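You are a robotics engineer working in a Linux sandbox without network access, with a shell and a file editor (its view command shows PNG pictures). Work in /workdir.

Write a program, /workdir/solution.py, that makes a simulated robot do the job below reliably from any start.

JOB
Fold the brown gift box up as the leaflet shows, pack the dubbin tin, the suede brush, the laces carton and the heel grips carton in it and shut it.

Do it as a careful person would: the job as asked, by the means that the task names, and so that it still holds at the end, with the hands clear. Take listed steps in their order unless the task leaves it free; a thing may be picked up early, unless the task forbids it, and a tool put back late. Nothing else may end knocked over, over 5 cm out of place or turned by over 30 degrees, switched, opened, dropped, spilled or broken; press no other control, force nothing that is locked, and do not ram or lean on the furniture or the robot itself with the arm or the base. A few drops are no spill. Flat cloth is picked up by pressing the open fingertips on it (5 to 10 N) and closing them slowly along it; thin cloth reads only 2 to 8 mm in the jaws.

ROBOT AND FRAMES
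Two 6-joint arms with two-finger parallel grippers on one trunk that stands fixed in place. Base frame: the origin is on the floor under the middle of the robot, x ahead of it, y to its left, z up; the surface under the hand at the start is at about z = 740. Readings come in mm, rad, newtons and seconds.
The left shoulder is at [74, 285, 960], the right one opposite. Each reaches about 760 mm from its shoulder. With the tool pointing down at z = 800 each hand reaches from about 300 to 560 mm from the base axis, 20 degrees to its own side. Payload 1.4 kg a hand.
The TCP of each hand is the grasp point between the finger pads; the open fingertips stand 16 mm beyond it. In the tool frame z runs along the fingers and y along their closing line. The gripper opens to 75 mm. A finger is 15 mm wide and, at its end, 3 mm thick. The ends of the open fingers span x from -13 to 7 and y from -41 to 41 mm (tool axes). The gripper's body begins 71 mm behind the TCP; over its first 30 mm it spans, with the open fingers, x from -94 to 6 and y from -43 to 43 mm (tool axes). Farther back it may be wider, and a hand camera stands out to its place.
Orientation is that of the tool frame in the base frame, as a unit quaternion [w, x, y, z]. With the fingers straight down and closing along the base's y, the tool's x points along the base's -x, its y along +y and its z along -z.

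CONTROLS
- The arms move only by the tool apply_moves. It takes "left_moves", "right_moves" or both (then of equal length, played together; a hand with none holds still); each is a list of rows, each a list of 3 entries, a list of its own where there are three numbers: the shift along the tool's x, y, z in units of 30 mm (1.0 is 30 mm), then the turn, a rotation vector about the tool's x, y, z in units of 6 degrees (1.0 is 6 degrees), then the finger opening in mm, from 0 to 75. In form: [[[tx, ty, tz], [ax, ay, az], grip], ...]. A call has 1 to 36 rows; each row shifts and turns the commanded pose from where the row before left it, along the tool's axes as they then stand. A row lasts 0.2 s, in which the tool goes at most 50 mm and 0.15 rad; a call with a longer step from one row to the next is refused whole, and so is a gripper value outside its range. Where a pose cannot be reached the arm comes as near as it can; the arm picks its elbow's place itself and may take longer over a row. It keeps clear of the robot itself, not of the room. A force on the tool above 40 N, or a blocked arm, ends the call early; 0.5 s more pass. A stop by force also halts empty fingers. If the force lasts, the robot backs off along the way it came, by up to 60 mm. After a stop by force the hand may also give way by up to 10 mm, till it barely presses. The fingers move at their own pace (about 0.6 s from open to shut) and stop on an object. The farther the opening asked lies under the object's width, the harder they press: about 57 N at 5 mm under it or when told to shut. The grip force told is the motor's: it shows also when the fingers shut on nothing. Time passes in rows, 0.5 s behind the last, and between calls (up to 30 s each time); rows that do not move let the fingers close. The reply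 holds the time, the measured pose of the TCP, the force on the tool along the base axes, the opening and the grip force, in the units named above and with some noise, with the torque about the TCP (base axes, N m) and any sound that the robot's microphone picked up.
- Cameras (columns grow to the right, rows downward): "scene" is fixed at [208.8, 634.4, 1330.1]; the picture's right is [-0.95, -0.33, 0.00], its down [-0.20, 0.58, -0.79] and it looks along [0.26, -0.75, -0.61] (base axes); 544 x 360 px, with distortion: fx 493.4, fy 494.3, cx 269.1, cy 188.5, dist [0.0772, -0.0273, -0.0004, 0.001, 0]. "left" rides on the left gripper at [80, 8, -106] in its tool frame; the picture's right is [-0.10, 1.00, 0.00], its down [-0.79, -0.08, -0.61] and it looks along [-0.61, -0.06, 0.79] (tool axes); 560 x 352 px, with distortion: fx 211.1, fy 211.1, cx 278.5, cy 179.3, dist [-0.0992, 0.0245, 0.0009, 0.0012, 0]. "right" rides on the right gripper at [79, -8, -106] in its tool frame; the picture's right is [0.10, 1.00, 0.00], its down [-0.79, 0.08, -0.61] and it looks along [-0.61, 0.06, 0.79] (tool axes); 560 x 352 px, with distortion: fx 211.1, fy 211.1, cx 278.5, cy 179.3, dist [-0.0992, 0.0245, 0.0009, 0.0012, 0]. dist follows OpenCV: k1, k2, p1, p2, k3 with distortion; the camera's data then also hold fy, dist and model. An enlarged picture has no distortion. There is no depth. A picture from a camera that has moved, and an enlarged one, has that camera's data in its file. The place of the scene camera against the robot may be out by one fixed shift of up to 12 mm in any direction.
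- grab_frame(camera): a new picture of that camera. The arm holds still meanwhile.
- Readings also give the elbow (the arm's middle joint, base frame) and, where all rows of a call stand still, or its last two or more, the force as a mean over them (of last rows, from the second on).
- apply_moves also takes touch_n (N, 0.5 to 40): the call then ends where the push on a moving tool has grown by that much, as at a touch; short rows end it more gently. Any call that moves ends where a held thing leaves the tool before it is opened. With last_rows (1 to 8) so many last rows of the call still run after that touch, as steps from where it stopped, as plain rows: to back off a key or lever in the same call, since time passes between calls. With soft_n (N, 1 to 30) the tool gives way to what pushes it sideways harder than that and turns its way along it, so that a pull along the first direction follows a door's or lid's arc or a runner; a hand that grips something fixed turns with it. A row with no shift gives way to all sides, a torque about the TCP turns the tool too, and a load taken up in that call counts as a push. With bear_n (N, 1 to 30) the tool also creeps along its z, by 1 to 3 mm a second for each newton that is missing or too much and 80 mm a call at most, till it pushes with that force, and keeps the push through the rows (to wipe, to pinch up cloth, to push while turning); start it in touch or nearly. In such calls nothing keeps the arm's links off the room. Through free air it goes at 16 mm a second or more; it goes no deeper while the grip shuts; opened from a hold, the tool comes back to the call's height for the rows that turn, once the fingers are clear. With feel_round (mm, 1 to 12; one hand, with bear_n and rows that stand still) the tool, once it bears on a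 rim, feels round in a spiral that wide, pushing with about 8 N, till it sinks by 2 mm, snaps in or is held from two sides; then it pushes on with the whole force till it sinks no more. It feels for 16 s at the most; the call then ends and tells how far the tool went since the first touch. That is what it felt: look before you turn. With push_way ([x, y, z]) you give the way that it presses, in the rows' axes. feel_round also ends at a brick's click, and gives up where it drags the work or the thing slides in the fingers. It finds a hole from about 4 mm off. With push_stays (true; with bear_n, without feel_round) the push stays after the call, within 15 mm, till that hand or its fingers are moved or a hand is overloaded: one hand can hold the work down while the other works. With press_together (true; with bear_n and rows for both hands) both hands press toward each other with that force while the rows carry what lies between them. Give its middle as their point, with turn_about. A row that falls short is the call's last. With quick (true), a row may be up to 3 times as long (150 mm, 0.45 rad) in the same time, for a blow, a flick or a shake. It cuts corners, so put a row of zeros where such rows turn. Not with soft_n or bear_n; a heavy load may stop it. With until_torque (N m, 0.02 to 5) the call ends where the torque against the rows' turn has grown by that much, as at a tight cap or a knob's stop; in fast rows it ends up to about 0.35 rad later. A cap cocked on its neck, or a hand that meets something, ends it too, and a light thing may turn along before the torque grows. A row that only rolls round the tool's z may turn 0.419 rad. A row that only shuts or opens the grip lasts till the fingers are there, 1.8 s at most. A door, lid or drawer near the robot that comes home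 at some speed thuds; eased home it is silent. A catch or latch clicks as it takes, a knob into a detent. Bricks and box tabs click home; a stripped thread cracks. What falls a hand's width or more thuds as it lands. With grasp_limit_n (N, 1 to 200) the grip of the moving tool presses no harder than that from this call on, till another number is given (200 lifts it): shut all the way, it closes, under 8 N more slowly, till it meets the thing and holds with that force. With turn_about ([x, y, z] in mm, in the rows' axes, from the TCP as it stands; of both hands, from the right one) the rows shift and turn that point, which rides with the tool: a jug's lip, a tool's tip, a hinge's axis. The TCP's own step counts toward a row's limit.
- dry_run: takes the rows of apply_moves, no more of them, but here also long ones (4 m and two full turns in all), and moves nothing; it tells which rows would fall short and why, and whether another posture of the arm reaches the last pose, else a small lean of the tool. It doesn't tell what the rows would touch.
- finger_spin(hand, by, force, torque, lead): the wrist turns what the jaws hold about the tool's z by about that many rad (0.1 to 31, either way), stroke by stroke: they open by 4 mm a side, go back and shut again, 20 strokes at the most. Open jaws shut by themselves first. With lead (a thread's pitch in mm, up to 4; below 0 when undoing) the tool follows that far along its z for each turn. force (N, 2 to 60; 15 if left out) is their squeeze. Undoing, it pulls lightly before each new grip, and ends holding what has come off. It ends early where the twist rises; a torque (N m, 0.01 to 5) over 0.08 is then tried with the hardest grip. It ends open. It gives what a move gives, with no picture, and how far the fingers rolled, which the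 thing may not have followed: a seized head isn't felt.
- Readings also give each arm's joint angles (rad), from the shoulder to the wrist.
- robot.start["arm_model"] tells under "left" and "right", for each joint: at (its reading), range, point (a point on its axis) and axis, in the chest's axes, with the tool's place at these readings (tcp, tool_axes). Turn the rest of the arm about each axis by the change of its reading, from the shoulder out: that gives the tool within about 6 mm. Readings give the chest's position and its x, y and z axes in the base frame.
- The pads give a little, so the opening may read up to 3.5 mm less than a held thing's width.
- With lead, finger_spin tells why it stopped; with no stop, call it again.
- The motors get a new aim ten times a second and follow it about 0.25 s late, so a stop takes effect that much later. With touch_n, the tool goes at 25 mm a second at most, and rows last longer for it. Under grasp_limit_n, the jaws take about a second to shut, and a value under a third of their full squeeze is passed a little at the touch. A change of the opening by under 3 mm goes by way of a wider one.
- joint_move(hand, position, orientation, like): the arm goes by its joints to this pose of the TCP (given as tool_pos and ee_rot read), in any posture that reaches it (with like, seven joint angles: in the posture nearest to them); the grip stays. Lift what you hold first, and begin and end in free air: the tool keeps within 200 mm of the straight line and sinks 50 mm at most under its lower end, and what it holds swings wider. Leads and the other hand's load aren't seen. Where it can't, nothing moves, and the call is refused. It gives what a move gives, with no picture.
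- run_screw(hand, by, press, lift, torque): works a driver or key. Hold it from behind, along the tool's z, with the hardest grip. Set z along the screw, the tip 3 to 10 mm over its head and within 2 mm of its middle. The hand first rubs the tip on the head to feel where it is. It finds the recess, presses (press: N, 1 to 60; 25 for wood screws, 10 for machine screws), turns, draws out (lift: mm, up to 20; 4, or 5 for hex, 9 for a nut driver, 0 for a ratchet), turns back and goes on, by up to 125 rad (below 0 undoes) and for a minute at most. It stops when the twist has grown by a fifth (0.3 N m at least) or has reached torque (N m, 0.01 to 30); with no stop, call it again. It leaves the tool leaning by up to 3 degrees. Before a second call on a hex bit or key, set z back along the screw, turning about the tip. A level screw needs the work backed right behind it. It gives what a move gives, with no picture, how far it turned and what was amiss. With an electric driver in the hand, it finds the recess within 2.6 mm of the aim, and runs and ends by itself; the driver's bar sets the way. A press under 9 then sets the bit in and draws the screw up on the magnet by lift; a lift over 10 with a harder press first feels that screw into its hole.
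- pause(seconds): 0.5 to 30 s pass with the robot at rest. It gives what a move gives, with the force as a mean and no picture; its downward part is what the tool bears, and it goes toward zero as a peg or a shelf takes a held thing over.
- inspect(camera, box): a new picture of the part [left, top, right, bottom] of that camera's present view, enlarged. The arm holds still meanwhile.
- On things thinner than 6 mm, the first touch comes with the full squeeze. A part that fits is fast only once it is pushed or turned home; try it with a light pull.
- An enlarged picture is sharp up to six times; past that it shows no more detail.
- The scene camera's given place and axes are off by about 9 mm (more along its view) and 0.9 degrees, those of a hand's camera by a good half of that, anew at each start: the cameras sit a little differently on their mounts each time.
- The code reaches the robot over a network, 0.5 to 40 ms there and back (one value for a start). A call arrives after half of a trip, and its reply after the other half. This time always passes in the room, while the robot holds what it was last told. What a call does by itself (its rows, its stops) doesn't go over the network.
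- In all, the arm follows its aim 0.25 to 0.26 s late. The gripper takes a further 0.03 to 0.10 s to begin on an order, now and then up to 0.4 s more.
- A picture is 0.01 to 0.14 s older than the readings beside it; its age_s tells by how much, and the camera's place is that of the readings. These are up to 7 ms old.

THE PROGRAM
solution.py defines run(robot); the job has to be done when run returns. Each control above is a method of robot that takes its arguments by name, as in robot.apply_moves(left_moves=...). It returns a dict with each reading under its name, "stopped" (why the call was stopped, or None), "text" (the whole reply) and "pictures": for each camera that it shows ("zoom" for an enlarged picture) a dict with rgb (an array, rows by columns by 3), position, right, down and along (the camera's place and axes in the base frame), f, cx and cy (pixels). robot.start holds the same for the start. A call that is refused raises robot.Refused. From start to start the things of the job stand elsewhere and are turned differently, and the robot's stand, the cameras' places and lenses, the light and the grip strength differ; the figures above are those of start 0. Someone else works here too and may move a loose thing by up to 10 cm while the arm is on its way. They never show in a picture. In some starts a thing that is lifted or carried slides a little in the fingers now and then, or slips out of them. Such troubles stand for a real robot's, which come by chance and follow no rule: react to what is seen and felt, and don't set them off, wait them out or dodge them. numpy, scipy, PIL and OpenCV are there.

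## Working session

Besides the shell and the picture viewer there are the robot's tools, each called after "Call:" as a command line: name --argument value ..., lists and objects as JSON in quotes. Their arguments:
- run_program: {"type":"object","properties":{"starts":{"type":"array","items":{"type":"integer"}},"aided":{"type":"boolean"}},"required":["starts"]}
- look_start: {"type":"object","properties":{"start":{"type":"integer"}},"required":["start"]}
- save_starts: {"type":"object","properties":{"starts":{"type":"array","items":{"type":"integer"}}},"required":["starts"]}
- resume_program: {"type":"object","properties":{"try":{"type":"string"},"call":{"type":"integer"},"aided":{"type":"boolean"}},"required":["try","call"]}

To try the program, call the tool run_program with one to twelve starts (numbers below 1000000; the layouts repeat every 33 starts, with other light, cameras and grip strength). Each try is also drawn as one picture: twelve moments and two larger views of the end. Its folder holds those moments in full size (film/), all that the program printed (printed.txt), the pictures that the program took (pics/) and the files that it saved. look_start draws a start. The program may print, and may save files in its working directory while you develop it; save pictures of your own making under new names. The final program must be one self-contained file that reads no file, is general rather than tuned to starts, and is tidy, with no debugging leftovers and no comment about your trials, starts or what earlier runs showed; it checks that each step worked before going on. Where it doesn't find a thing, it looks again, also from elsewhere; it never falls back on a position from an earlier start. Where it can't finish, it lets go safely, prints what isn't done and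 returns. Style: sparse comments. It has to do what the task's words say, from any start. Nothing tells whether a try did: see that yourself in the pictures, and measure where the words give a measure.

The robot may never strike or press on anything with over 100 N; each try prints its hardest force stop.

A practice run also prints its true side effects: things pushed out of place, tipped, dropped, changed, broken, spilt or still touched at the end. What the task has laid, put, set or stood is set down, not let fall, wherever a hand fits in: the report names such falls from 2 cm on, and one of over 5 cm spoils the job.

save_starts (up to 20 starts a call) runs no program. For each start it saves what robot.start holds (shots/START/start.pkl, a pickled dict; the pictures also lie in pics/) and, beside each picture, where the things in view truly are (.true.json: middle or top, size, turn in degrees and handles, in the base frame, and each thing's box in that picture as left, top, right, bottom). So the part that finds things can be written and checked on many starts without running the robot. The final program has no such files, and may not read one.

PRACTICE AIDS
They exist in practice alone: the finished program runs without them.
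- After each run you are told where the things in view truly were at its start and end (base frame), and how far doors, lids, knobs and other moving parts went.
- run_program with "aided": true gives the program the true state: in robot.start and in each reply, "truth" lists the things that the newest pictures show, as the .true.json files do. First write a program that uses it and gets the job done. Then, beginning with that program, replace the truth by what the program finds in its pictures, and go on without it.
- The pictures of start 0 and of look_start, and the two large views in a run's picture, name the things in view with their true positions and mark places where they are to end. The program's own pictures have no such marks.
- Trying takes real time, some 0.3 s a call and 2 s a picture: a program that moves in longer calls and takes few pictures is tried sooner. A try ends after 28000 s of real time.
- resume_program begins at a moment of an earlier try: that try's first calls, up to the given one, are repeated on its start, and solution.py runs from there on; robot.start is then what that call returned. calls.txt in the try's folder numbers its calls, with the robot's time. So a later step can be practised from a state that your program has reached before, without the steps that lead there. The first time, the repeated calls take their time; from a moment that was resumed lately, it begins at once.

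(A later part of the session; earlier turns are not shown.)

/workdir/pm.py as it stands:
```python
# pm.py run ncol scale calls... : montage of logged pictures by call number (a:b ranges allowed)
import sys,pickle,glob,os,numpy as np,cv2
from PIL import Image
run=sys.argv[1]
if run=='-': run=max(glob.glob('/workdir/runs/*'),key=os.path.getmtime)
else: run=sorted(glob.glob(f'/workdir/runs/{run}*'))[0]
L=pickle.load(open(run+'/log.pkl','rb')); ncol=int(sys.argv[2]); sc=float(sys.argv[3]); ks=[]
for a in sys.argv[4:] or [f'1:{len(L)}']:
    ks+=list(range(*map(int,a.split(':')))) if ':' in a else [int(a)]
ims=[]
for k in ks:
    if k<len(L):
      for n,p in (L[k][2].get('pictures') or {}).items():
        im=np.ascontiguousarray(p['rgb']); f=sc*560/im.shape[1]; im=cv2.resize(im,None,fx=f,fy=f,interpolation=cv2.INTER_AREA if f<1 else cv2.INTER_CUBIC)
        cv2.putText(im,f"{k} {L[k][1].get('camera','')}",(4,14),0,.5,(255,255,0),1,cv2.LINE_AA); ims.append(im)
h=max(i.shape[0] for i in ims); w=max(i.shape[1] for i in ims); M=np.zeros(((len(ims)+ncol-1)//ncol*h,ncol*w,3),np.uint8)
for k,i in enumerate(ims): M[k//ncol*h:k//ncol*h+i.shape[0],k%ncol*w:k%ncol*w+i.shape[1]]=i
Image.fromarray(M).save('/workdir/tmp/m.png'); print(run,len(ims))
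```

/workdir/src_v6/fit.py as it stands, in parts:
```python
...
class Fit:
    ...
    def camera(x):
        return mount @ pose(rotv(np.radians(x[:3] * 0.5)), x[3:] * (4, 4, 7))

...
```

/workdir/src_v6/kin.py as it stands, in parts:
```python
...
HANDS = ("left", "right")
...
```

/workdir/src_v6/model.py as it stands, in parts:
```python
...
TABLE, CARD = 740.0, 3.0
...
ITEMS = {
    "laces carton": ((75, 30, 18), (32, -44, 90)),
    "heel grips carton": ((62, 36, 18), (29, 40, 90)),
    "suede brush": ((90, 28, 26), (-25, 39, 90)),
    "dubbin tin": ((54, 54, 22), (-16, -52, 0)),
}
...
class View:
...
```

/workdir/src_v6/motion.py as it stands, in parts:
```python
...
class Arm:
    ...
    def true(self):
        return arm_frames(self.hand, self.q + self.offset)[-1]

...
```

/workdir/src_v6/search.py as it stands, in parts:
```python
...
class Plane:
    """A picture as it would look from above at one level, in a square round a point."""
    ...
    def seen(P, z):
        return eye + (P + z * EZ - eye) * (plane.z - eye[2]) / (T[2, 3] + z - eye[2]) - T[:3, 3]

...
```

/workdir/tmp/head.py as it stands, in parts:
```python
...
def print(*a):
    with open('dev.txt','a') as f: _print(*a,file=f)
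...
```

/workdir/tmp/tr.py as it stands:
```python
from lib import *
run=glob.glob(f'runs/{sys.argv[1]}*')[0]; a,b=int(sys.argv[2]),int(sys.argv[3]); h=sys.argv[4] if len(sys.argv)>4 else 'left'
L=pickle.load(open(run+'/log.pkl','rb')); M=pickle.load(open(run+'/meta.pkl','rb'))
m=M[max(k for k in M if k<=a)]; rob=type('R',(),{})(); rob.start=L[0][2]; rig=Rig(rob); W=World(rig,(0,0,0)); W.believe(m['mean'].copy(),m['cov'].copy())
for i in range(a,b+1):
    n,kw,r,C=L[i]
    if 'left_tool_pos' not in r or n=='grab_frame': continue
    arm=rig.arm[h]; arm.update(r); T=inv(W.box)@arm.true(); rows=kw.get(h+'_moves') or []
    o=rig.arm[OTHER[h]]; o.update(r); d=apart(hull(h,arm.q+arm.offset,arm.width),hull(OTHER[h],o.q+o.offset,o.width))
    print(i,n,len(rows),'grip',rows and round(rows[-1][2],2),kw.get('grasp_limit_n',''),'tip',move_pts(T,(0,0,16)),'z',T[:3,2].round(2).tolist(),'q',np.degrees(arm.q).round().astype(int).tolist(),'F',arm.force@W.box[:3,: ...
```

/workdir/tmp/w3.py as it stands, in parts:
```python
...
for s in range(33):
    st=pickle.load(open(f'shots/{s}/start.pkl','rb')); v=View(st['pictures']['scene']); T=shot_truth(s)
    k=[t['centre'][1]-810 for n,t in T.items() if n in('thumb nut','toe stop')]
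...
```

```bash
cd /workdir && for s in 99 100; do echo == $s; awk '/CKPT fold-left-back-ear/{f=1} f' runs/082_start$s/dev.txt | tail -n +45 | grep -vE "look|outcomes|cpu|most|CKPT|measure|  rest|search" | sed 's/ Rbe=[0-9]*//; s/ Lbe=[0-9]*//; s/box\[[^ ]* [^ ]* [^ ]*//' | cut -c1-150 | grep -vE "^way rim" | head -42; done
```

```text
== 99
358 tipped at [-101.8  -15.3   -4. ] err [-10.7   2.7  -7. ] F [-6.1 -6.7 22.5] w 40.3 11.0  iw=14 wt=34 Rfe=84 Lfe=99 Rs=85 Ls=87
372 tipped at [-92.2 -12.3  -7.9] err [ -3.3   5.7 -10.9] F [-5.7 -6.4 21.3] w 41.8 9.1  iw=11 wt=32 fw=3 Rfe=84 Lfe=83 Rs=85 Ls=92 bw=-2
387 tipped at [-97.7 -12.5  -3.9] err [-7.9  5.5 -6.9] F [-6.9 -8.8 24.7] w 38.4 11.4  iw=15 wt=34 fw=1 Rfe=84 Lfe=82 Rs=85 Ls=92 bw=-1
401 tipped at [-96.7 -10.2  -6. ] err [-7.7  7.8 -9. ] F [-3.  -1.7 22.6] w 40.8 9.8  iw=12 wt=32 fw=1 Rfe=84 Lfe=83 Rs=85 Ls=92
418 tipped at [-103.5   -2.7   -4.3] err [-14.3  -2.7  -7.3] F [-6.3 -1.7 21.4] w 43.4 10.9  iw=13 wt=34 Rfe=84 Lfe=81 Rs=85 Ls=84
432 tipped at [-103.9   -8.6   -8.1] err [-15.1  -8.6 -11.1] F [-5.9 -0.3 19.7] w 43.7 10.1  iw=12 wt=33 Rfe=84 Lfe=81 Rs=85 Ls=84
446 tipped at [-102.3   -6.5   -7.8] err [-13.7  -6.5 -10.8] F [-4.5 -0.1 20.1] w 42.2 11.9  iw=12 wt=34 Rfe=84 Lfe=81 Rs=85 Ls=84
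TROUBLE 450 Trouble('the rim does not come up') ['fold_front_wall2057', 'fold_up1954']
451 trouble at [-100.7  -10.5   58.5] err [ 2.  -0.7  0.8] F [-1.1 -1.  -3.8] w 74.9 0.1  iw=-1 wt=12 fw=-1 Rfe=84 Lfe=81 Rs=85 Ls=84
shift right [   0.  -101.5    1.5] 1 0 [400.  10. -98.]
way front left 6.4 {'flip': 1, 'lean': 10} [45.  0.  3.] [-0.6  0.  -0.8]
480 swept at [-23.3  -0.5  67.4] err [17.2 -0.5  2.2] F [-6.  -8.9  5.1] w 32.2 0.1  iw=12 wt=47 fw=91 Lfe=96 Rfe=94 Rs=84 Ls=82
488 pressed at [-44.8   2.8  39.2] err [-2.5  2.8 -2.3] F [-3.6  1.3 26. ] w 30.2 2.0  wt=59 iw=35 fw=92 Lfe=100 Rfe=102 Rs=84 Ls=84
490 pressed at [-43.4   4.8  39.8] err [-4.9  4.8 -1.7] F [-5.5 -2.1 26. ] w 33.6 2.2  wt=62 iw=35 fw=91 Lfe=100 Rfe=102 Rs=85 Ls=85
492 pressed at [-42.3   5.2  38.9] err [-8.6  5.2 -2.6] F [-6.3 -2.6 24.4] w 37.9 1.4  wt=66 fw=91 iw=35 Lfe=100 Rfe=102 Rs=86 Ls=86
501 pressed at [-53.7   1.9  39.4] err [-11.5   1.9  -2.1] F [-2.5  1.5 27.6] w 29.0 0.2  iw=28 wt=87 fw=50 Lfe=86 Rfe=86 Rs=88 Ls=88
503 pressed at [-53.    3.9  38.1] err [-14.5   3.9  -3.4] F [-5.7 -4.2 26.5] w 32.6 0.1  iw=31 wt=90 fw=45 Lfe=88 Rfe=88 Rs=91 Ls=91
505 pressed at [-51.2   4.7  39.6] err [-17.4   4.7  -1.9] F [-7.3 -4.  27.8] w 36.7 0.1  iw=33 wt=88 fw=45 Lfe=88 Rfe=88 Rs=91 Ls=91
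514 pressed at [-55.    2.   39.8] err [-12.7   2.   -1.7] F [-4.   1.4 29. ] w 28.6 0.3  iw=26 wt=86 fw=53 Lfe=85 Rfe=85 Rs=87 Ls=87
516 pressed at [-55.8   4.4  37.6] err [-17.3   4.4  -3.9] F [-5.8 -3.3 28.6] w 32.4 0.0  iw=30 wt=90 fw=44 Lfe=88 Rfe=88 Rs=91 Ls=91
518 pressed at [-54.2   5.3  38.9] err [-20.4   5.3  -2.6] F [-7.1 -4.3 27.1] w 38.6 1.4  iw=45 wt=77 fw=47 Lfe=95 Rfe=96 Rs=91 Ls=91
526 pressed at [-54.    0.2  36.9] err [-11.8   0.2  -4.6] F [-2.8  1.3 28.5] w 28.8 0.1  iw=27 wt=90 fw=48 Lfe=86 Rfe=86 Rs=89 Ls=89
528 pressed at [-51.7   2.2  38.8] err [-13.2   2.2  -2.7] F [-4.2 -2.  29.3] w 31.7 0.1  iw=28 wt=91 fw=45 Lfe=87 Rfe=87 Rs=91 Ls=91
   STOP 529 stopped in row 2 (left hand): the force on the tool passed its limit at 40 
531 pressed at [-71.1  -2.9   2.2] err [-37.3  -2.9 -39.3] F [-2.6  0.7 15.1] w 37.9 0.1  wt=56 fw=17 iw=32 Lfe=83 Rfe=84 Rs=86 Ls=84
533 tuck at [-72.6  -4.2   2. ] err [-30.1  -4.2  -4.5] F [-9.1 -2.5 25.7] w 29.3 12.6  wt=75 fw=25 iw=32 Lfe=83 Rfe=84 Rs=86 Ls=84
537 squeezed at [-73.2  -3.6  31.5] err [-9.2 -3.6 20. ] F [-1.9 -3.1 12.1] w 4.3 46.3  wt=24 iw=-2 fw=74 Lfe=86 Rfe=87 Rs=85 Ls=83
way front left 5.3 {'flip': 1, 'lean': 20} [45.  0.  3.] [-0.6  0.  -0.8]
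554 swept at [-24.5  -7.7  57.2] err [16.1 -7.7 -8. ] F [-4.6 -5.7  0.9] w 32.4 0.1  iw=14 fw=30 Rfe=84 wt=54 Lfe=83 Rs=85
563 pressed at [-80.9 -26.6  -0.8] err [-38.7 -26.6 -42.3] F [-1.   2.7 12.6] w 29.3 0.1  wt=55 iw=18 fw=7 Rfe=84 Lfe=82 Ls=84
565 tuck at [-76.8 -26.4  -5.5] err [-34.3 -26.4 -12. ] F [-8.6 -1.6 24.2] w 28.6 4.0  iw=20 wt=81 Rfe=84 Lfe=82 Ls=84
569 squeezed at [-104.3  -23.1    4.1] err [-40.3 -23.1  -7.4] F [-1.   4.5  0. ] w 2.6 28.1  iw=19 wt=80 fw=1 Rfe=84 Lfe=82 Ls=84
way front left 5.9 {'flip': 1, 'lean': -10} [45.  0.  3.] [-0.6  0.  -0.8]
587 swept at [-56.9 -17.6  59.2] err [-16.3   0.4  -6. ] F [-12.4 -11.7  -1.8] w 32.9 6.0  iw=4 wt=21 bw=7 fw=91 Rfe=91 Lfe=92 Rs=84
   STOP 589 stopped in row 5 (left hand): the held thing left the tool; the commanded p
597 pressed at [-37.6  -8.2  50.5] err [4.7 9.8 9. ] F [-2.5  4.3 30.1] w 28.6 0.1  iw=24 wt=89 fw=68 Rfe=88 Lfe=92 Rs=90
599 pressed at [-33.8  -6.3  52.6] err [ 4.7 11.7 11.1] F [-4.4 -3.7 29.8] w 31.9 0.1  iw=23 wt=89 fw=68 Rfe=88 Lfe=91 Rs=90
601 pressed at [-28.7  -5.8  53.9] err [ 5.1 12.2 12.4] F [-4.1 -4.  30.7] w 37.2 0.0  iw=23 wt=89 fw=68 Rfe=88 Lfe=90 Rs=90
   STOP 608 stopped in row 20 (left hand): the force on the tool passed its limit at 40
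611 pressed at [-80.6 -12.    4.4] err [-38.3   6.  -37.1] F [-5.6  7.7 17.6] w 29.3 0.9  wt=64 iw=18 fw=4 Rfe=84 Lfe=83 Rs=85
613 tuck at [-77.5 -12.7   2.7] err [-35.    5.3  -3.8] F [-12.2  -3.   25.4] w 29.3 8.5  iw=18 wt=85 fw=12 Rfe=84 Lfe=83 Rs=85
617 squeezed at [-97.2 -12.5  26.4] err [-33.2   5.5  14.9] F [-1.5  7.8  6.3] w 3.6 57.3  wt=70 iw=-5 fw=35 Rfe=84 Lfe=83 Rs=85
== 100
403 pressed at [-65.7 -20.9   4.2] err [-23.5 -20.9 -37.3] F [ 0.7  7.2 18. ] w 28.6 0.0  fw=47 wt=4 iw=30 Rfe=85 Lfe=71 Rs=82 Ls=72
405 tuck at [-66.2 -22.1   0.3] err [-23.7 -22.1  -6.2] F [-7.7 -4.1 25.1] w 28.9 9.9  fw=59 wt=5 iw=36 Rfe=85 Lfe=77 Rs=82 Ls=72
   STOP 407 stopped in row 9 (left hand): the held thing left the tool; the commanded p
410 squeezed at [-69.7 -16.9  12.9] err [ -5.7 -16.9   1.4] F [1.6 2.1 0.8] w 2.0 50.7  fw=91 wt=-4 bw=1 iw=11 Rfe=96 Lfe=93 Rs=81 Ls=72
way front left 5.0 {'flip': 1, 'lean': 0} [45.  0.  3.] [-0.6  0.  -0.8]
427 pressed at [-47.4  -3.2  42.6] err [-5.2 -3.2  1.1] F [-3.5  1.3 28.5] w 30.3 3.3  wt=17 iw=66 fw=94 Lfe=104 Rfe=116 Ls=76 Rs=80
429 pressed at [-45.4  -0.8  43.4] err [-7.  -0.8  1.9] F [-5.4 -5.4 27.7] w 33.7 2.6  wt=21 iw=67 fw=94 Lfe=106 Rfe=114 Ls=78 Rs=80
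431 pressed at [-44.9  -0.8  42.8] err [-11.1  -0.8   1.3] F [-4.9 -3.1 26.5] w 38.1 2.3  wt=23 iw=67 fw=94 Lfe=107 Rfe=113 Ls=78 Rs=80
440 pressed at [-40.7  -3.8  15.5] err [  1.6  -3.8 -26. ] F [ 0.6  1.1 18.6] w 29.6 6.0  iw=106 fw=90 wt=37 Rfe=92 Lfe=92 Ls=84 Rs=84
442 tuck at [-38.7  -6.   -3.9] err [  3.8  -6.  -10.4] F [-5.9 -5.6 22.7] w 27.2 0.0  fw=89 iw=115 wt=36 Rfe=90 Lfe=90 Ls=86 Rs=86
446 squeezed at [-63.8  -1.8  -0. ] err [  0.2  -1.8 -11.5] F [6.8 9.2 0. ] w 8.2 51.1  fw=91 iw=122 wt=57 Rfe=90 Lfe=90 Ls=87 Rs=87
448 dragged at [-64.4  -2.3  -2.4] err [-0.4 -2.3 -6.9] F [-1.7 -8.2  9.7] w 8.8 8.5  fw=91 iw=120 wt=60 Rfe=90 Lfe=90 Ls=88 Rs=88
way front left 4.1 {'flip': 1, 'lean': -10} [45.  0.  3.] [-0.6  0.  -0.8]
461 pressed at [-34.2 -22.6  50.4] err [ 8.1 -4.6  8.9] F [ 1.5  4.3 28.8] w 27.9 0.0  iw=84 wt=40 fw=71 Rfe=92 Rs=91 Lfe=89 Ls=90
463 pressed at [-29.3 -19.9  52.7] err [ 9.1 -1.9 11.2] F [-1.6 -3.5 27. ] w 32.0 0.1  iw=84 wt=40 fw=71 Rfe=91 Rs=91 Lfe=89 Ls=90
465 pressed at [-24.  -19.6  54.8] err [ 9.8 -1.6 13.3] F [-2.5 -4.5 27. ] w 36.7 0.1  iw=85 wt=40 fw=72 Rfe=90 Rs=91 Lfe=89 Ls=90
473 pressed at [-36.3 -26.7  50.3] err [ 6.  -8.7  8.8] F [-0.1  5.4 29.3] w 28.6 0.0  iw=84 wt=39 fw=63 Rfe=91 Rs=91 Lfe=91 Ls=91
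475 pressed at [-31.6 -24.3  52.9] err [ 6.9 -6.3 11.4] F [-2.8 -5.7 27.6] w 31.6 0.1  iw=85 wt=39 fw=63 Rfe=91 Rs=91 Lfe=89 Ls=91
477 pressed at [-26.9 -24.   54.4] err [ 6.9 -6.  12.9] F [-0.8 -0.1 27.7] w 36.7 0.1  iw=85 wt=39 fw=64 Rfe=91 Rs=91 Lfe=88 Ls=91
485 pressed at [-35.8 -23.3  49.9] err [ 6.4 -5.3  8.4] F [-0.5  0.5 28.8] w 27.9 0.0  iw=85 wt=39 fw=64 Rfe=91 Rs=91 Lfe=90 Ls=91
487 pressed at [-31.  -20.9  53. ] err [ 7.5 -2.9 11.5] F [-2.6 -5.4 27.4] w 32.0 0.0  iw=85 wt=39 fw=65 Rfe=90 Rs=91 Lfe=89 Ls=91
489 pressed at [-26.3 -20.5  54.6] err [ 7.5 -2.5 13.1] F [-2.  -2.5 26.9] w 37.1 0.0  iw=85 wt=39 fw=65 Rfe=90 Rs=91 Lfe=88 Ls=91
498 pressed at [-27.9 -19.   47.7] err [14.3 -1.   6.2] F [ 1.3  2.1 25.8] w 27.9 0.0  iw=94 wt=31 fw=72 Rfe=90 Rs=90 Lfe=94 Ls=91
500 pressed at [-22.  -16.8  49.6] err [16.5  1.2  8.1] F [-1.6 -4.9 25.4] w 32.0 0.0  iw=95 wt=31 fw=74 Rfe=92 Rs=90 Lfe=94 Ls=92
502 pressed at [-16.3 -17.1  50.6] err [17.5  0.9  9.1] F [ 0.3 -3.5 24.1] w 36.7 0.3  iw=97 wt=30 fw=76 Rfe=92 Rs=91 Lfe=94 Ls=92
way front left 3.6 {'flip': 1, 'lean': 10} [45.  0.  3.] [-0.6  0.  -0.8]
520 pressed at [-47.8 -11.2  45.7] err [ -5.5 -11.2   4.2] F [-2.2  2.7 31.2] w 28.6 0.0  iw=78 wt=41 fw=54 Rfe=85 Lfe=85 Rs=87 Ls=87
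522 pressed at [-44.4  -9.8  46.5] err [-5.9 -9.8  5. ] F [-4.  -4.3 29.3] w 32.0 0.0  iw=78 wt=42 fw=53 Rfe=85 Lfe=85 Rs=88 Ls=88
524 pressed at [-41.5  -9.7  46.7] err [-7.8 -9.7  5.2] F [-3.3 -4.6 29.6] w 37.4 0.0  iw=78 wt=44 fw=50 Rfe=85 Lfe=85 Rs=88 Ls=88
TROUBLE 525 Trouble('stopped (left hand): the force on the tool passed its limit at 40 N (the readings are from after the  ['fold_front_wall2059', 'fo
526 trouble at [-60.5  -6.7  13.2] err [-26.7  -6.7 -28.3] F [2.2 6.2 4.2] w 37.7 0.0  iw=137 wt=45 Rfe=85 Lfe=70 Rs=83 Ls=84
537 trouble at [-64.7  -1.3  93.6] err [-3.4 -1.3  2.1] F [ -8.  -11.7  -1. ] w 0.0 39.3  iw=108 fw=12 wt=41 Rfe=85 Lfe=77 Rs=83 Ls=49
547 trouble at [-62.7  -2.   87.1] err [-1.4 -2.  -4.4] F [5.7 9.4 0.4] w 0.0 39.9  iw=108 fw=12 wt=41 Rfe=85 Lfe=77 Rs=83 Ls=49
563 trouble at [-59.6   0.3  91.4] err [ 1.7  0.3 -0.1] F [ -4.5 -10.3  -0.5] w 0.0 34.1  iw=108 fw=12 wt=41 Rfe=85 Lfe=77 Rs=83 Ls=49
579 trouble at [-361.7 -220.9  143.9] err [-5.7  1.1 -0.1] F [-0.8  5.7  0.1] w 75.1 0.1  iw=108 fw=12 wt=41 Rfe=85 Lfe=77 Rs=83 Ls=49
580  iw=108 fw=12 wt=41 Rfe=85 Lfe=77 Rs=83 Ls=49
581  iw=108 fw=12 wt=41 Rfe=85 Lfe=77 Rs=83 Ls=49
582  iw=108 fw=12 wt=41 Rfe=85 Lfe=77 Rs=83 Ls=49
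```

```bash
cd /workdir && for s in 118 127; do echo == $s; awk '/CKPT fold-left-wing/{f=1} f' runs/082_start$s/dev.txt | sed 's/ Rbe=[0-9]*//; s/ Lbe=[0-9]*//; s/ [LR]fe=[0-9]*//g; s/ [LR]s=[0-9]*//g; s/ \(fw\|wt\|iw\)=[0-9]*//g' | cut -c1-200 | head -36; done
```

```text
== 118
CKPT fold-left-wing-up call 533
   cpu 73 real 1613
way ('wing', -1) 9.9 right 1 0 [168.  -97.    1.5]
535 look right ok q=0.50 n=170 d[10, -14]-2 box[398, -31, 742]y263t0 Lw=88
   measure ('wing', -1) 0 -> -3 5.0 4.2
537 look right ok q=0.41 n=146 d[10, -13]-2 box[398, -31, 742]y263t0 Lw=88
   rest 0 foot 33 slant -2.0 span -2.2 outward -3.2 11.9
   most 56 w 28.3 shut 28.8
546 tipped at [167.5 -57.5  -4.5] err [-0.5  6.3 -7.5] F [ 1.3 -0.7 22.1] w 28.3 0.1 box[395, -30, 742]y263t0 Rw=14 Lw=88
549 look right ok q=0.47 n=158 d[10, -13]-2 box[395, -30, 742]y263t0 Rw=14 Lw=88
   measure ('wing', -1) 13 -> 9 5.2 3.2
   rest 13 foot 34 slant -3.1 span -5.3 outward -8.1 12.0
   most 69 w 39.1 shut 28.8
559 tipped at [170.1 -75.8  -3.6] err [  2.1 -12.6  -6.6] F [ 1.6 -1.7 22. ] w 39.1 4.8 box[396, -28, 748]y264t4 Rw=60 Lw=88
563 look right BAD q=0.13 n=150 d[27, 21]-113 box[378, -64, 2]y14t0
search [(-25, 0.14), (-26, 0.13), (-34, 0.11), (-21, 0.16), (-29, 0.12), (-26, 0.13)] [408.1 -85.4 -96.1]
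TROUBLE 563 Lost('the box does not look as it should') ['<lambda>2316', 'fold_up1953', '<genexpr>1953']
564 trouble at [-357.2 -218.1  142.2] err [ 0.5  2.  -1.7] F [ 0.1  0.  -0.6] w 74.9 0.0 box[378, -64, 2]y14t0
search [(-54, 0.15), (-58, 0.17), (-46, 0.15), (-62, 0.13), (-62, 0.13), (-60, 0.15), (-47, 0.18), (-74, 0.12), (-55, 0.14), (-58, 0.12), (-84, 0.1)] [366.1  52.6 -51.1]
search [(-116, 0.08), (-70, 0.15), (-84, 0.15), (-71, 0.17), (-89, 0.17), (-93, 0.14), (-76, 0.15), (-74, 0.14), (-59, 0.18)] [510.9 -42.4 -91.1]
search [(-87, 0.14), (-101, 0.13), (-110, 0.12), (-61, 0.2), (-59, 0.2), (-42, 0.21), (-41, 0.2), (-63, 0.17), (-45, 0.21), (-63, 0.21)] [258.1  -7.4 -91.1]
search [(-23, 0.07), (-109, 0.09), (-19, 0.19), (-80, 0.12), (-71, 0.12), (-95, 0.12), (-103, 0.13), (-89, 0.15), (-93, 0.13), (-12, 0.22), (-24, 0.2)] [ 284.2 -188.3  -87.1]
TROUBLE 586 Trouble('the box is not to be seen') ['recover2328', 'find_box1705']
587 trouble at [-225.    -0.4  155.1] err [-8.  -6.1  1.1] F [  0.1 -11.2  -3.7] w 74.9 0.1 
way ('wing', -1) 8.9 right 1 10 [168.  -97.    1.5]
594 look right BAD q=0.18 n=193 d[27, 21]-113 box[378, -64, 2]y14t0
search [(-18, 0.2), (-23, 0.18), (-27, 0.17), (-25, 0.17), (-24, 0.16), (-29, 0.16)] [405.1 -43.4 -99.1]
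TROUBLE 594 Lost('the box does not look as it should') ['<lambda>2316', 'fold_up1953', '<genexpr>1953']
595 trouble at [-358.9 -214.9  143.5] err [-0.7  4.5 -0.5] F [-0.5  5.7  0.4] w 74.9 0.1 box[378, -64, 2]y14t0
search [(-55, 0.22), (-54, 0.22), (-49, 0.17), (-76, 0.12), (-46, 0.17), (-74, 0.14), (-63, 0.2), (-58, 0.2), (-37, 0.23), (-45, 0.2)] [ 485.2 -194.2  -95.1]
search [(-115, 0.08), (-90, 0.14), (-86, 0.1), (-70, 0.17), (-87, 0.17), (-91, 0.14), (-74, 0.18), (-65, 0.18), (-60, 0.17), (-75, 0.16)] [ 326.2 -224.2  -95.1]
search [(-83, 0.15), (-90, 0.14), (-111, 0.13), (-59, 0.2), (-60, 0.21), (-60, 0.18), (-33, 0.25), (-58, 0.17), (-57, 0.22), (-60, 0.2)] [261.1  -7.4 -91.1]
search [(-23, 0), (-93, 0.12), (-103, 0.08), (-91, 0.13), (-69, 0.12), (-68, 0.1), (-87, 0.15), (-110, 0.12), (-92, 0.13), (-3, 0), (-27, 0.07)] [ 237.   -57.8 -147.1]
TROUBLE 617 Trouble('the box is not to be seen') ['recover2328', 'find_box1705']
618 trouble at [-223.7    2.8  153.9] err [-6.7 -2.9 -0.1] F [ -1.1 -12.   -3.4] w 74.9 0.1 
way ('wing', -1) 6.7 right 1 -10 [184.  -97.    1.5]
== 127
CKPT fold-left-wing-up call 422
   cpu 50 real 1233
TROUBLE 422 Trouble("no way to reach the ('wing', -1)") ['<lambda>2316', 'fold_up1953', '<genexpr>1953']
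423 trouble at [-283.1 -214.7  143.5] err [-1.5 -0.4 -0.4] F [ 0.3 -0.  -0.2] w 75.1 0.0 box[378, 24, 742]y257t0 Lw=94 flap=1
TROUBLE 427 Trouble("no way to reach the ('wing', -1)") ['<lambda>2316', 'fold_up1953', '<genexpr>1953']
428 trouble at [-283.4 -215.1  143.4] err [-0.2 -0.3 -0.1] F [0.  0.3 0.4] w 75.1 0.1 box[378, 24, 742]y257t0 Lw=94 flap=1
TROUBLE 432 Trouble("no way to reach the ('wing', -1)") ['<lambda>2316', 'fold_up1953', '<genexpr>1953']
433 trouble at [-282.7 -214.8  143.2] err [ 0.5  0.2 -0.1] F [ 0.3 -0.4  1.2] w 75.1 0.0 box[378, 24, 742]y257t0 Lw=94 flap=1
TROUBLE 437 Trouble("no way to reach the ('wing', -1)") ['<lambda>2316', 'fold_up1953', '<genexpr>1953']
438 trouble at [-282.7 -214.9  143.3] err [0.1 0.  0. ] F [-0.2 -0.1  0.2] w 75.1 0.0 box[378, 24, 742]y257t0 Lw=94 flap=1
TROUBLE 442 Trouble("no way to reach the ('wing', -1)") ['<lambda>2316', 'fold_up1953', '<genexpr>1953']
443 trouble at [-282.3 -214.9  142.9] err [ 0.4 -0.  -0.2] F [ 0.5 -2.2  1.4] w 75.1 0.1 box[378, 24, 742]y257t0 Lw=94 flap=1
444 box[378, 24, 742]y257t0 Lw=94 flap=1
445 box[378, 24, 742]y257t0 Lw=94 flap=1
446 box[378, 24, 742]y257t0 Lw=94 flap=1
```

```bash
cd /workdir && ./py tmp/tr.py 082_start118 550 563 right | cut -c1-200; grep -E "^ *(55[89]|56[0-3])" runs/082_start118/calls.txt | cut -c1-200; ./py pm.py 082_start118 2 1 549 559 563 564 | tail -1; grep -A3 "CKPT find-things" runs/082_start127/dev.txt | tail -2;  grep -B1 "CKPT fold-sides" runs/082_start127/dev.txt | cut -c1-150; grep -E "^\[" runs/082_start127/dev.txt | head -2
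```

```text
550 apply_moves 4 grip 75.0  tip [ 171.2 -111.5   20.6] z [0.02, -0.0, -1.0] q [36, 19, 135, 27, 90, -47] F [0.6 0.9 3. ] w 74.8 0.1 apart 360 
551 apply_moves 2 grip 75.0  tip [ 168.7 -108.3   10.4] z [0.01, 0.01, -1.0] q [36, 21, 135, 24, 91, -47] F [0.7 1.2 3.3] w 74.8 0.0 apart 359 
552 apply_moves 1 grip 75.0  tip [ 168.3 -109.1   11.2] z [0.01, 0.01, -1.0] q [36, 21, 135, 24, 90, -48] F [-1.1 -0.5 -4.9] w 74.8 0.3 apart 360 
553 apply_moves 1 grip 75.0  tip [ 167.2 -107.9   13.1] z [0.0, 0.0, -1.0] q [36, 20, 135, 25, 90, -49] F [ 0.3 -1.5 -3.9] w 74.8 0.1 apart 360 
554 apply_moves 1 grip 75.0  tip [ 164.5 -105.6   13.7] z [-0.01, 0.0, -1.0] q [36, 20, 134, 25, 90, -49] F [ 0.9 -1.3 -2.1] w 74.8 0.1 apart 360 
555 apply_moves 9 grip 75.0  tip [ 170.7 -114.6   -1.8] z [0.01, -0.03, -1.0] q [36, 23, 136, 22, 89, -49] F [-1.7 -1.4 26.7] w 74.8 0.1 apart 363 
556 apply_moves 5 grip 35.91 10 tip [ 168.7 -106.6    0.7] z [0.02, -0.03, -1.0] q [35, 24, 133, 25, 89, -50] F [ 1.1 -2.4 23.9] w 61.6 12.0 apart 363 
557 apply_moves 5 grip 28.82 20 tip [ 168.2 -103.5    7.1] z [0.01, -0.23, -0.97] q [30, 30, 122, 39, 82, -56] F [-0.  -2.9 25.5] w 58.1 12.4 apart 385 
558 apply_moves 9 grip 28.82 14 tip [ 167.9 -104.2   11.1] z [0.0, -0.5, -0.86] q [25, 42, 106, 58, 74, -64] F [ 1.6 -1.7 22. ] w 39.1 4.8 apart 396 
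560 pause 0 grip []  tip [ 168.1 -108.     4.8] z [-0.0, -0.52, -0.86] q [25, 44, 106, 57, 73, -65] F [ 1.5 -1.9 17.5] w 30.5 12.1 apart 398 
561 apply_moves 6 grip 75.0 200 tip [ 173.9 -145.3  -13.6] z [-0.01, -0.23, -0.97] q [34, 28, 133, 28, 80, -51] F [-1.1  4.  -2.5] w 74.6 0.0 apart 379 
562 apply_moves 11 grip 75.0  tip [ 169.2 -134.2   63.3] z [-0.01, -0.09, -1.0] q [37, 10, 132, 40, 86, -47] F [ 0.8 -0.8 -4.5] w 74.6 0.1 apart 362 
558 1139.8 s apply_moves
559 1139.8 s grab_frame
560 1144.3 s pause
561 1146.0 s apply_moves
562 1148.9 s apply_moves
563 1148.9 s grab_frame
/workdir/runs/082_start118 4
   item dubbin tin [7.5 1.2] -42
   item suede brush [ 3.8 -2.1] 0
   measure ('side', -1) 84 -> 84 9.9 -2.1
CKPT fold-sides-up call 145
[ 233.9 -433.8] [630.  319.8] [400.  10. -98.]
```

View /workdir/tmp/m.png

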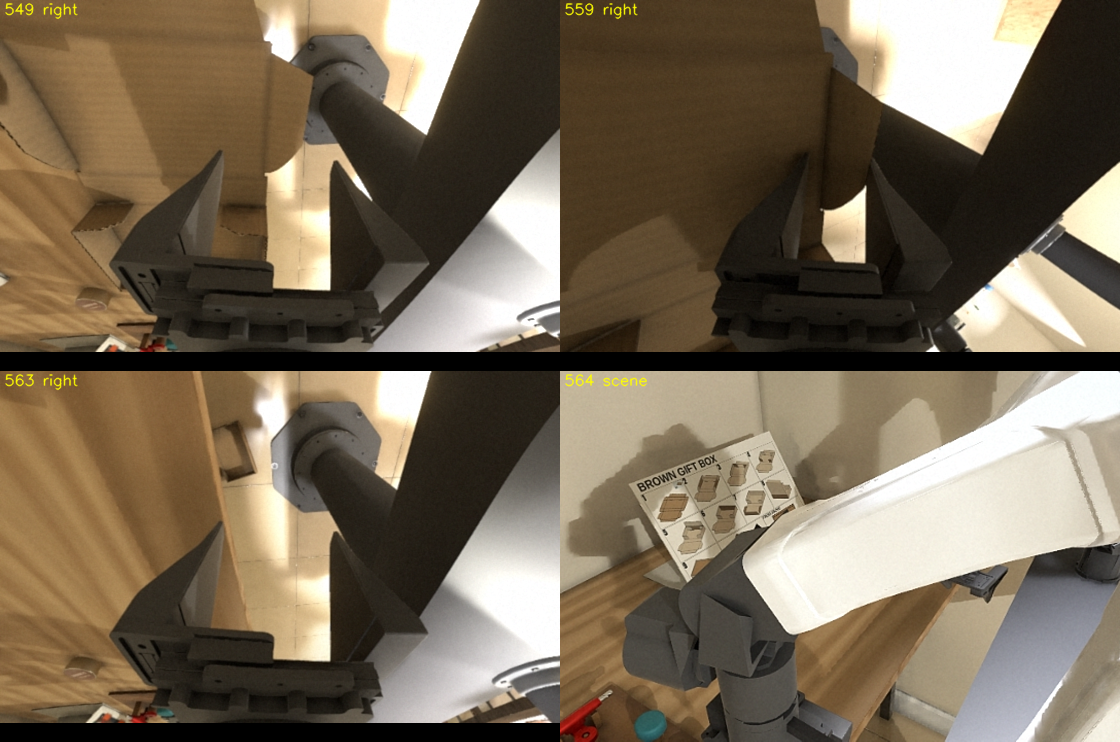

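```bash
cd /workdir && grep -n "def search_wall" -A28 src/search.py; cat > tmp/be.py <<'E'
from lib import *
import json
for s in range(33):
    T={}
    for f in glob.glob(f'shots/{s}/pics/*.true.json'):
        d=json.load(open(f)); d=d if isinstance(d,list) else d.get('things',d)
        for t in d: T[t['name']]=t
    c=lambda t:t.get('centre') or t.get('middle')
    w=T.get('skate wheel') or {}; pb=T.get('parts board')
    xs=[c(t)[0] for n,t in T.items() if n in ITEMS]; bs=[c(t)[0] for n,t in T.items() if n.startswith('brown')]
    print(s,w and c(w)[0],pb and c(pb)[:2],'items',min(xs),max(xs),'card',min(bs),max(bs))
E
./py tmp/be.py
```

```text
64:def search_wall(view, camera):
65-    """The y at which the wood of the bench ends on the right, in a list if it is plain to see."""
66-    plane = Plane(view, camera, TABLE, (430, -490), 130, 2.5)
67-    warm = np.ma.median(np.ma.array(plane.tones[..., 1] + plane.tones[..., 2], mask=~plane.seen), 0).filled(np.nan)
68-    steps = np.nan_to_num(np.convolve(warm, [1] * 6 + [0] + [-1] * 6, "same") / 6)[12:-12]
69-    y = plane.origin[1] + plane.cell * (12 + steps.argmax())
70-    print("   wall step", round(y), round(float(steps.max()), 2))  #dev
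71-    return [y] if steps.max() > 0.08 else []
72-
73-
74-def print_match(views, z):
75-    """How alike two (view, camera in the box frame) show the print on the lid if that lies level at z."""
76-    u, v = np.mgrid[-45:52, -85:86]
77-    inks = []
78-    for view, camera in views:
79-        px = view.pixels(np.stack([u, v, np.full(u.shape, z)], -1), camera).astype(np.float32)
80-        tones = cv2.remap(view.tones(), px, None, cv2.INTER_LINEAR, borderValue=(0, 0, 0, 1))
81-        light = ndimage.gaussian_filter(tones[..., 0], 0.8)
82-        ink = np.clip(ndimage.grey_closing(light, 7) - light - 0.04, 0, 0.3)
83-        inks.append((ink - ndimage.gaussian_filter(ink, 4)) * (ndimage.maximum_filter(tones[..., 3], 9) < 0.05))
84-    return float(cv2.matchTemplate(inks[0], inks[1][7:-7, 7:-7], cv2.TM_CCOEFF_NORMED).max())
85-
86-
87-# An item's top against the table round it, with the spread: log brightness, log red/green, log green/blue.
88-TINTS = {
89-    "laces carton": ((-0.25, 0.38, -0.14), (0.45, 0.17, 0.1)),
90-    "heel grips carton": ((-0.35, -0.48, -0.11), (0.4, 0.14, 0.08)),
91-    "suede brush": ((-0.03, 0.05, 0.12), (0.24, 0.05, 0.09)),
92-    "dubbin tin": ((-0.5, 0.24, 0.03), (0.42, 0.2, 0.22)),Traceback (most recent call last):
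  File "/workdir/tmp/be.py", line 10, in <module>
    xs=[c(t)[0] for n,t in T.items() if n in ITEMS]; bs=[c(t)[0] for n,t in T.items() if n.startswith('brown')]
                                                         ~~~~^^^
TypeError: 'NoneType' object is not subscriptable
```

```bash
cd /workdir && sed -i 's/T\[t\[.name.\]\]=t/T[t["name"]]=t if (t.get("centre") or t.get("middle")) else T.get(t["name"])/; s/    c=lambda/    T={k:v for k,v in T.items() if v}; c=lambda/' tmp/be.py && ./py tmp/be.py; sed -n 1,40p src/search.py; ./py pm.py 082_start118 3 0.9 $(./py -c "
import pickle;L=pickle.load(open('runs/082_start118/log.pkl','rb'));print(*[i for i,l in enumerate(L) if l[0]=='grab_frame'][:6])") | tail -1
```

```text
0 {} None items 206.0 397.0 card 237.0 488.0
1 {} None items 355.0 614.0 card 274.0 517.0
2 392.0 None items 381.0 568.0 card 280.0 529.0
3 342.0 None items 389.0 573.0 card 309.0 484.0
4 {} None items 277.0 494.0 card 230.0 460.0
5 {} None items 208.0 412.0 card 201.0 502.0
6 {} None items 352.0 625.0 card 290.0 547.0
7 292.0 None items 359.0 606.0 card 250.0 387.0
8 {} None items 343.0 548.0 card 357.0 606.0
9 {} None items 387.0 694.0 card 289.0 535.0
10 392.0 None items 501.0 588.0 card 318.0 500.0
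11 342.0 None items 442.0 632.0 card 267.0 436.0
12 {} None items 385.0 566.0 card 269.0 549.0
13 {} None items 205.0 269.0 card 215.0 456.0
14 292.0 None items 279.0 554.0 card 224.0 503.0
15 {} None items 299.0 465.0 card 277.0 568.0
16 {} None items 329.0 571.0 card 242.0 530.0
17 292.0 None items 293.0 556.0 card 256.0 506.0
18 {} None items 331.0 569.0 card 263.0 551.0
19 392.0 None items 365.0 630.0 card 360.0 490.0
20 {} None items 322.0 541.0 card 261.0 550.0
21 342.0 None items 329.0 633.0 card 310.0 551.0
22 {} None items 312.0 508.0 card 283.0 512.0
23 {} None items 370.0 551.0 card 275.0 504.0
24 342.0 [463.0, 367.0] items 367.0 578.0 card 354.0 438.0
25 {} None items 329.0 446.0 card 253.0 590.0
26 {} None items 196.0 548.0 card 186.0 438.0
27 {} None items 315.0 516.0 card 315.0 572.0
28 {} None items 273.0 516.0 card 195.0 431.0
29 {} None items 406.0 696.0 card 316.0 597.0
30 {} None items 327.0 480.0 card 238.0 525.0
31 342.0 None items 327.0 436.0 card 283.0 501.0
32 342.0 None items 334.0 552.0 card 313.0 505.0


# ---------------------------------------------------------------- searching pictures

class Plane:
    """A picture as it would look from above at one level, in a square round a point."""

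    def __init__(self, view, camera, z, centre, half, cell):
        self.view, self.camera, self.z, self.cell = view, camera, z, cell
        self.n = fft.next_fast_len(int(2 * half / cell))
        self.origin = np.asarray(centre[:2], float) - self.n * cell / 2
        fine = (np.indices((2 * self.n, 2 * self.n)).transpose(1, 2, 0) / 2 - 0.25) * cell + self.origin
        points = np.dstack([fine, np.full(fine.shape[:2], z)])
        px = np.where(((points - camera[:3, 3]) @ camera[:3, 2] > 20)[..., None], view.pixels(points, camera), -9)
        tones = cv2.remap(view.tones(), px.astype(np.float32), None, cv2.INTER_LINEAR, borderValue=(0, 0, 0, 1))
        seen = cv2.erode((tones[..., 3] < 0.01).astype(np.uint8), np.ones((7, 7), np.uint8))
        light = cv2.GaussianBlur(tones[..., :3], (0, 0), 0.8) * np.float32([1, 1.2, 1.2])
        slope = cv2.Sobel(light, -1, 0, 1) + 1j * cv2.Sobel(light, -1, 1, 0)
        power = (abs(slope) ** 2).sum(2)
        field = seen * (slope * slope).sum(2) / (power + 6 * np.median(power[seen > 0] if seen.any() else power) + 1e-6)
        self.tones, field = (a.reshape(self.n, 2, self.n, 2, -1).mean((1, 3)) for a in (tones, field))
        near, far = (ndimage.gaussian_filter(field[..., 0], s) for s in (0.9, 4))
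        self.edges = fft.fft2((near - far).astype(np.complex64))
        self.seen = self.tones[..., 3] < 0.01
        self.tint = self.tones[..., :3] - (np.median(self.tones[self.seen, :3], 0) if self.seen.any() else 0)
        self.dark = fft.fft2(np.clip(-0.35 - self.tint[..., 0], 0, 0.6) / 0.6 * self.seen)

    def points(self):
        cells = np.indices((self.n, self.n)).transpose(1, 2, 0) * self.cell + self.origin
        return np.dstack([cells, np.full(cells.shape[:2], self.z)])

    def summed(self, spectrum, offsets, weights):
        pattern = np.zeros((self.n, self.n), np.complex64)
        np.add.at(pattern, tuple(np.round(offsets[:, :2] / self.cell).astype(int).T % self.n), weights)
        return fft.ifft2(spectrum * fft.fft2(pattern).conj()).real

    def match(self, offsets, normals):
        """For each cell, how well edges with these normals lie at these offsets from it."""
        return self.summed(self.edges, offsets, (normals[:, :2] @ (1, 1j)) ** 2)

/workdir/runs/082_start118 6
```

View /workdir/tmp/m.png

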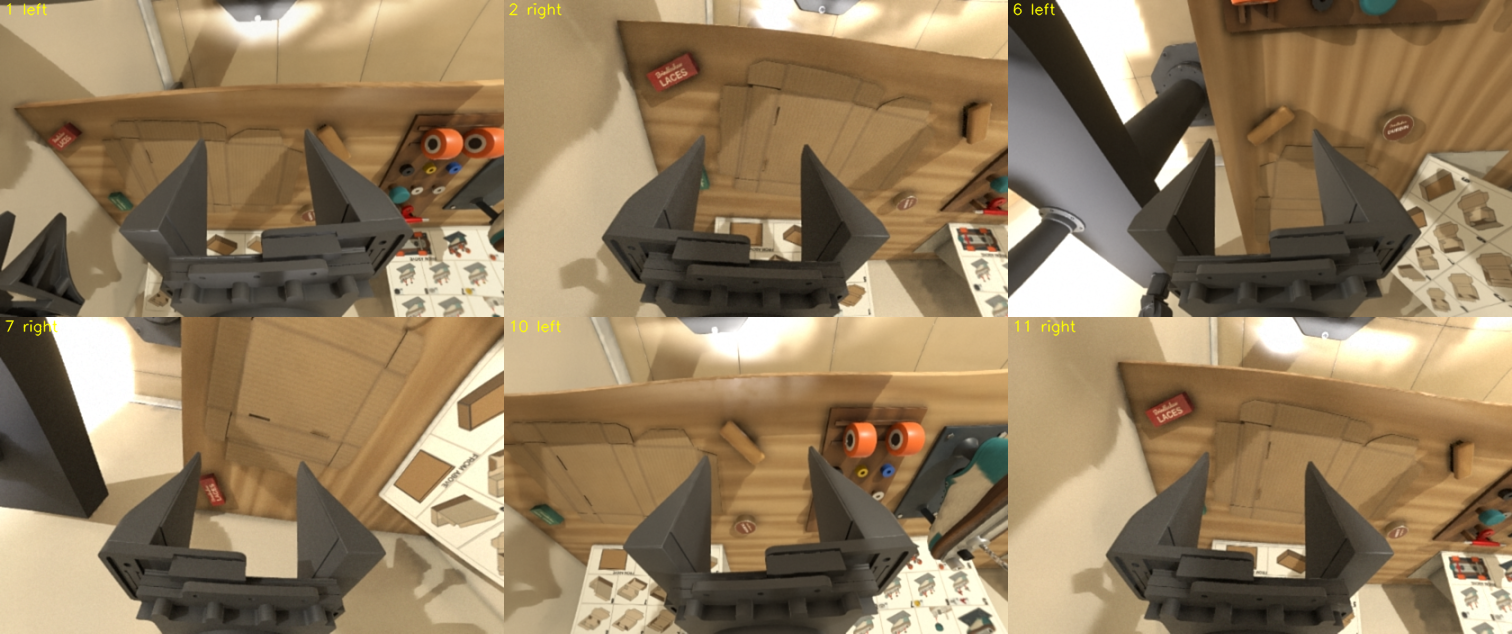

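```bash
cd /workdir && cat > tmp/be2.py <<'E'
from lib import *
def search_edge(view,camera):
    plane = Plane(view, camera, TABLE, (225, np.clip(camera[1, 3], -250, 50)), 135, 2.5)
    tones = np.ma.array(plane.tones[..., :3], mask=~plane.seen[..., None].repeat(3, 2))
    steps = np.ma.median(tones[4:] - tones[:-4], 1).filled(0) * (plane.seen.sum(1)[2:-2, None] > 25)
    s=steps@(-0.25,1,1)
    return plane.origin[0] + plane.cell * (2 + s.argmax()), s.max(), np.sort(s[abs(np.arange(len(s))-s.argmax())>6])[-1]
for s in range(33):
    r=pickle.load(open(f'shots/{s}/start.pkl','rb')); out=[]
    for h in HANDS:
        v=View(r['pictures'][h]); out.append(np.round(search_edge(v,v.T),2).tolist())
    print(s,out)
for run in sorted(glob.glob('runs/082*')):
    L=pickle.load(open(run+'/log.pkl','rb')); out=[]
    for i,(n,kw,r,C) in enumerate(L[:16]):
        if n=='grab_frame' and kw['camera']!='scene':
            v=View(r['pictures'][kw['camera']]); e=search_edge(v,v.T); out.append(f"{i}{kw['camera'][0]}:{e[0]:.0f}({e[1]:.2f})")
    print(run[9:],*out)
E
./py tmp/be2.py
```

```text
0 [[185.0, 0.09, 0.06], [250.0, 0.03, 0.03]]
1 [[232.5, 0.22, 0.16], [230.0, 0.15, 0.11]]
2 [[172.5, 0.1, 0.02], [220.0, 0.13, 0.06]]
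3 [[225.0, 0.32, 0.09], [247.5, 0.02, 0.01]]
4 [[137.5, 0.48, 0.09], [185.0, 0.33, 0.11]]
5 [[265.0, 0.03, 0.03], [312.5, 0.03, 0.03]]
6 [[242.5, 0.45, 0.08], [232.5, 0.81, 0.03]]
7 [[202.5, 0.2, 0.09], [297.5, 0.05, 0.02]]
8 [[282.5, 0.15, 0.08], [252.5, 0.2, 0.11]]
9 [[225.0, 0.21, 0.1], [195.0, 0.17, 0.1]]
10 [[265.0, 0.09, 0.07], [272.5, 0.13, 0.05]]
11 [[175.0, 0.4, 0.07], [222.5, 0.13, 0.09]]
12 [[170.0, 0.42, 0.09], [212.5, 0.22, 0.12]]
13 [[295.0, 0.03, 0.01], [305.0, 0.05, 0.04]]
14 [[157.5, 0.57, 0.13], [197.5, 0.21, 0.07]]
15 [[207.5, 0.32, 0.05], [340.0, 0.05, 0.03]]
16 [[295.0, 0.06, 0.03], [352.5, 0.03, 0.02]]
17 [[177.5, 0.27, 0.1], [350.0, 0.04, 0.03]]
18 [[190.0, 0.16, 0.12], [225.0, 0.29, 0.08]]
19 [[260.0, 0.15, 0.15], [247.5, 0.12, 0.11]]
20 [[157.5, 0.42, 0.1], [225.0, 0.08, 0.06]]
21 [[245.0, 0.21, 0.13], [232.5, 0.17, 0.15]]
22 [[242.5, 0.18, 0.13], [230.0, 0.29, 0.07]]
23 [[145.0, 0.42, 0.09], [197.5, 0.19, 0.06]]
24 [[250.0, 0.21, 0.08], [250.0, 0.19, 0.04]]
25 [[177.5, 0.25, 0.09], [205.0, 0.18, 0.1]]
26 [[227.5, 0.06, 0.03], [155.0, 0.03, 0.01]]
27 [[162.5, 0.41, 0.22], [242.5, 0.25, 0.07]]
28 [[292.5, 0.04, 0.02], [190.0, 0.07, 0.03]]
29 [[247.5, 0.12, 0.09], [210.0, 0.16, 0.07]]
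30 [[150.0, 0.45, 0.34], [317.5, 0.08, 0.03]]
31 [[210.0, 0.13, 0.09], [212.5, 0.15, 0.1]]
32 [[245.0, 0.31, 0.28], [242.5, 0.35, 0.08]]
start100 1l:228(0.41) 2r:255(0.57) 6l:240(0.09) 7r:255(0.68) 10l:235(0.31) 11r:250(0.61) 15r:338(0.02)
start101 1l:245(0.12) 2r:302(0.17) 6l:300(0.06) 7r:312(0.55) 10l:270(0.09) 11r:310(0.53) 15r:95(0.00)
start113 1l:288(0.04) 2r:315(0.07) 6l:182(0.08) 7r:192(0.16) 10l:225(0.03) 11r:310(0.08) 15r:288(0.10)
start117 1l:228(0.15) 2r:230(0.17) 6l:110(0.08) 7r:238(0.13) 10l:242(0.21) 11r:228(0.22) 14l:350(0.03) 15r:345(0.01)
start118 1l:288(0.17) 2r:298(0.55) 6l:285(0.39) 7r:298(0.51) 10l:268(0.14) 11r:298(0.22) 14l:308(0.10) 15r:352(0.01)
start121 1l:190(0.10) 2r:168(0.11) 6l:112(0.06) 7r:220(0.08) 10l:232(0.17) 11r:230(0.14) 14l:320(0.01) 15r:352(0.02)
start125 1l:235(0.05) 2r:315(0.01) 6l:120(0.07) 7r:125(0.47) 10l:320(0.04) 11r:352(0.03) 14l:325(0.01) 15r:95(0.00)
start127 1l:135(0.43) 2r:352(0.04) 6l:102(0.11) 7r:162(0.63) 10l:318(0.03) 11r:310(0.03) 15l:328(0.07)
start98 1l:225(0.16) 2r:195(0.14) 6l:112(0.08) 7r:98(0.27) 10l:238(0.21) 11r:232(0.14) 14l:348(0.05) 15r:350(0.01)
start99 1l:182(0.08) 2r:218(0.03) 6l:160(0.16) 7r:132(1.09) 10l:278(0.07) 11r:260(0.03) 14l:335(0.01) 15r:342(0.00)
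```

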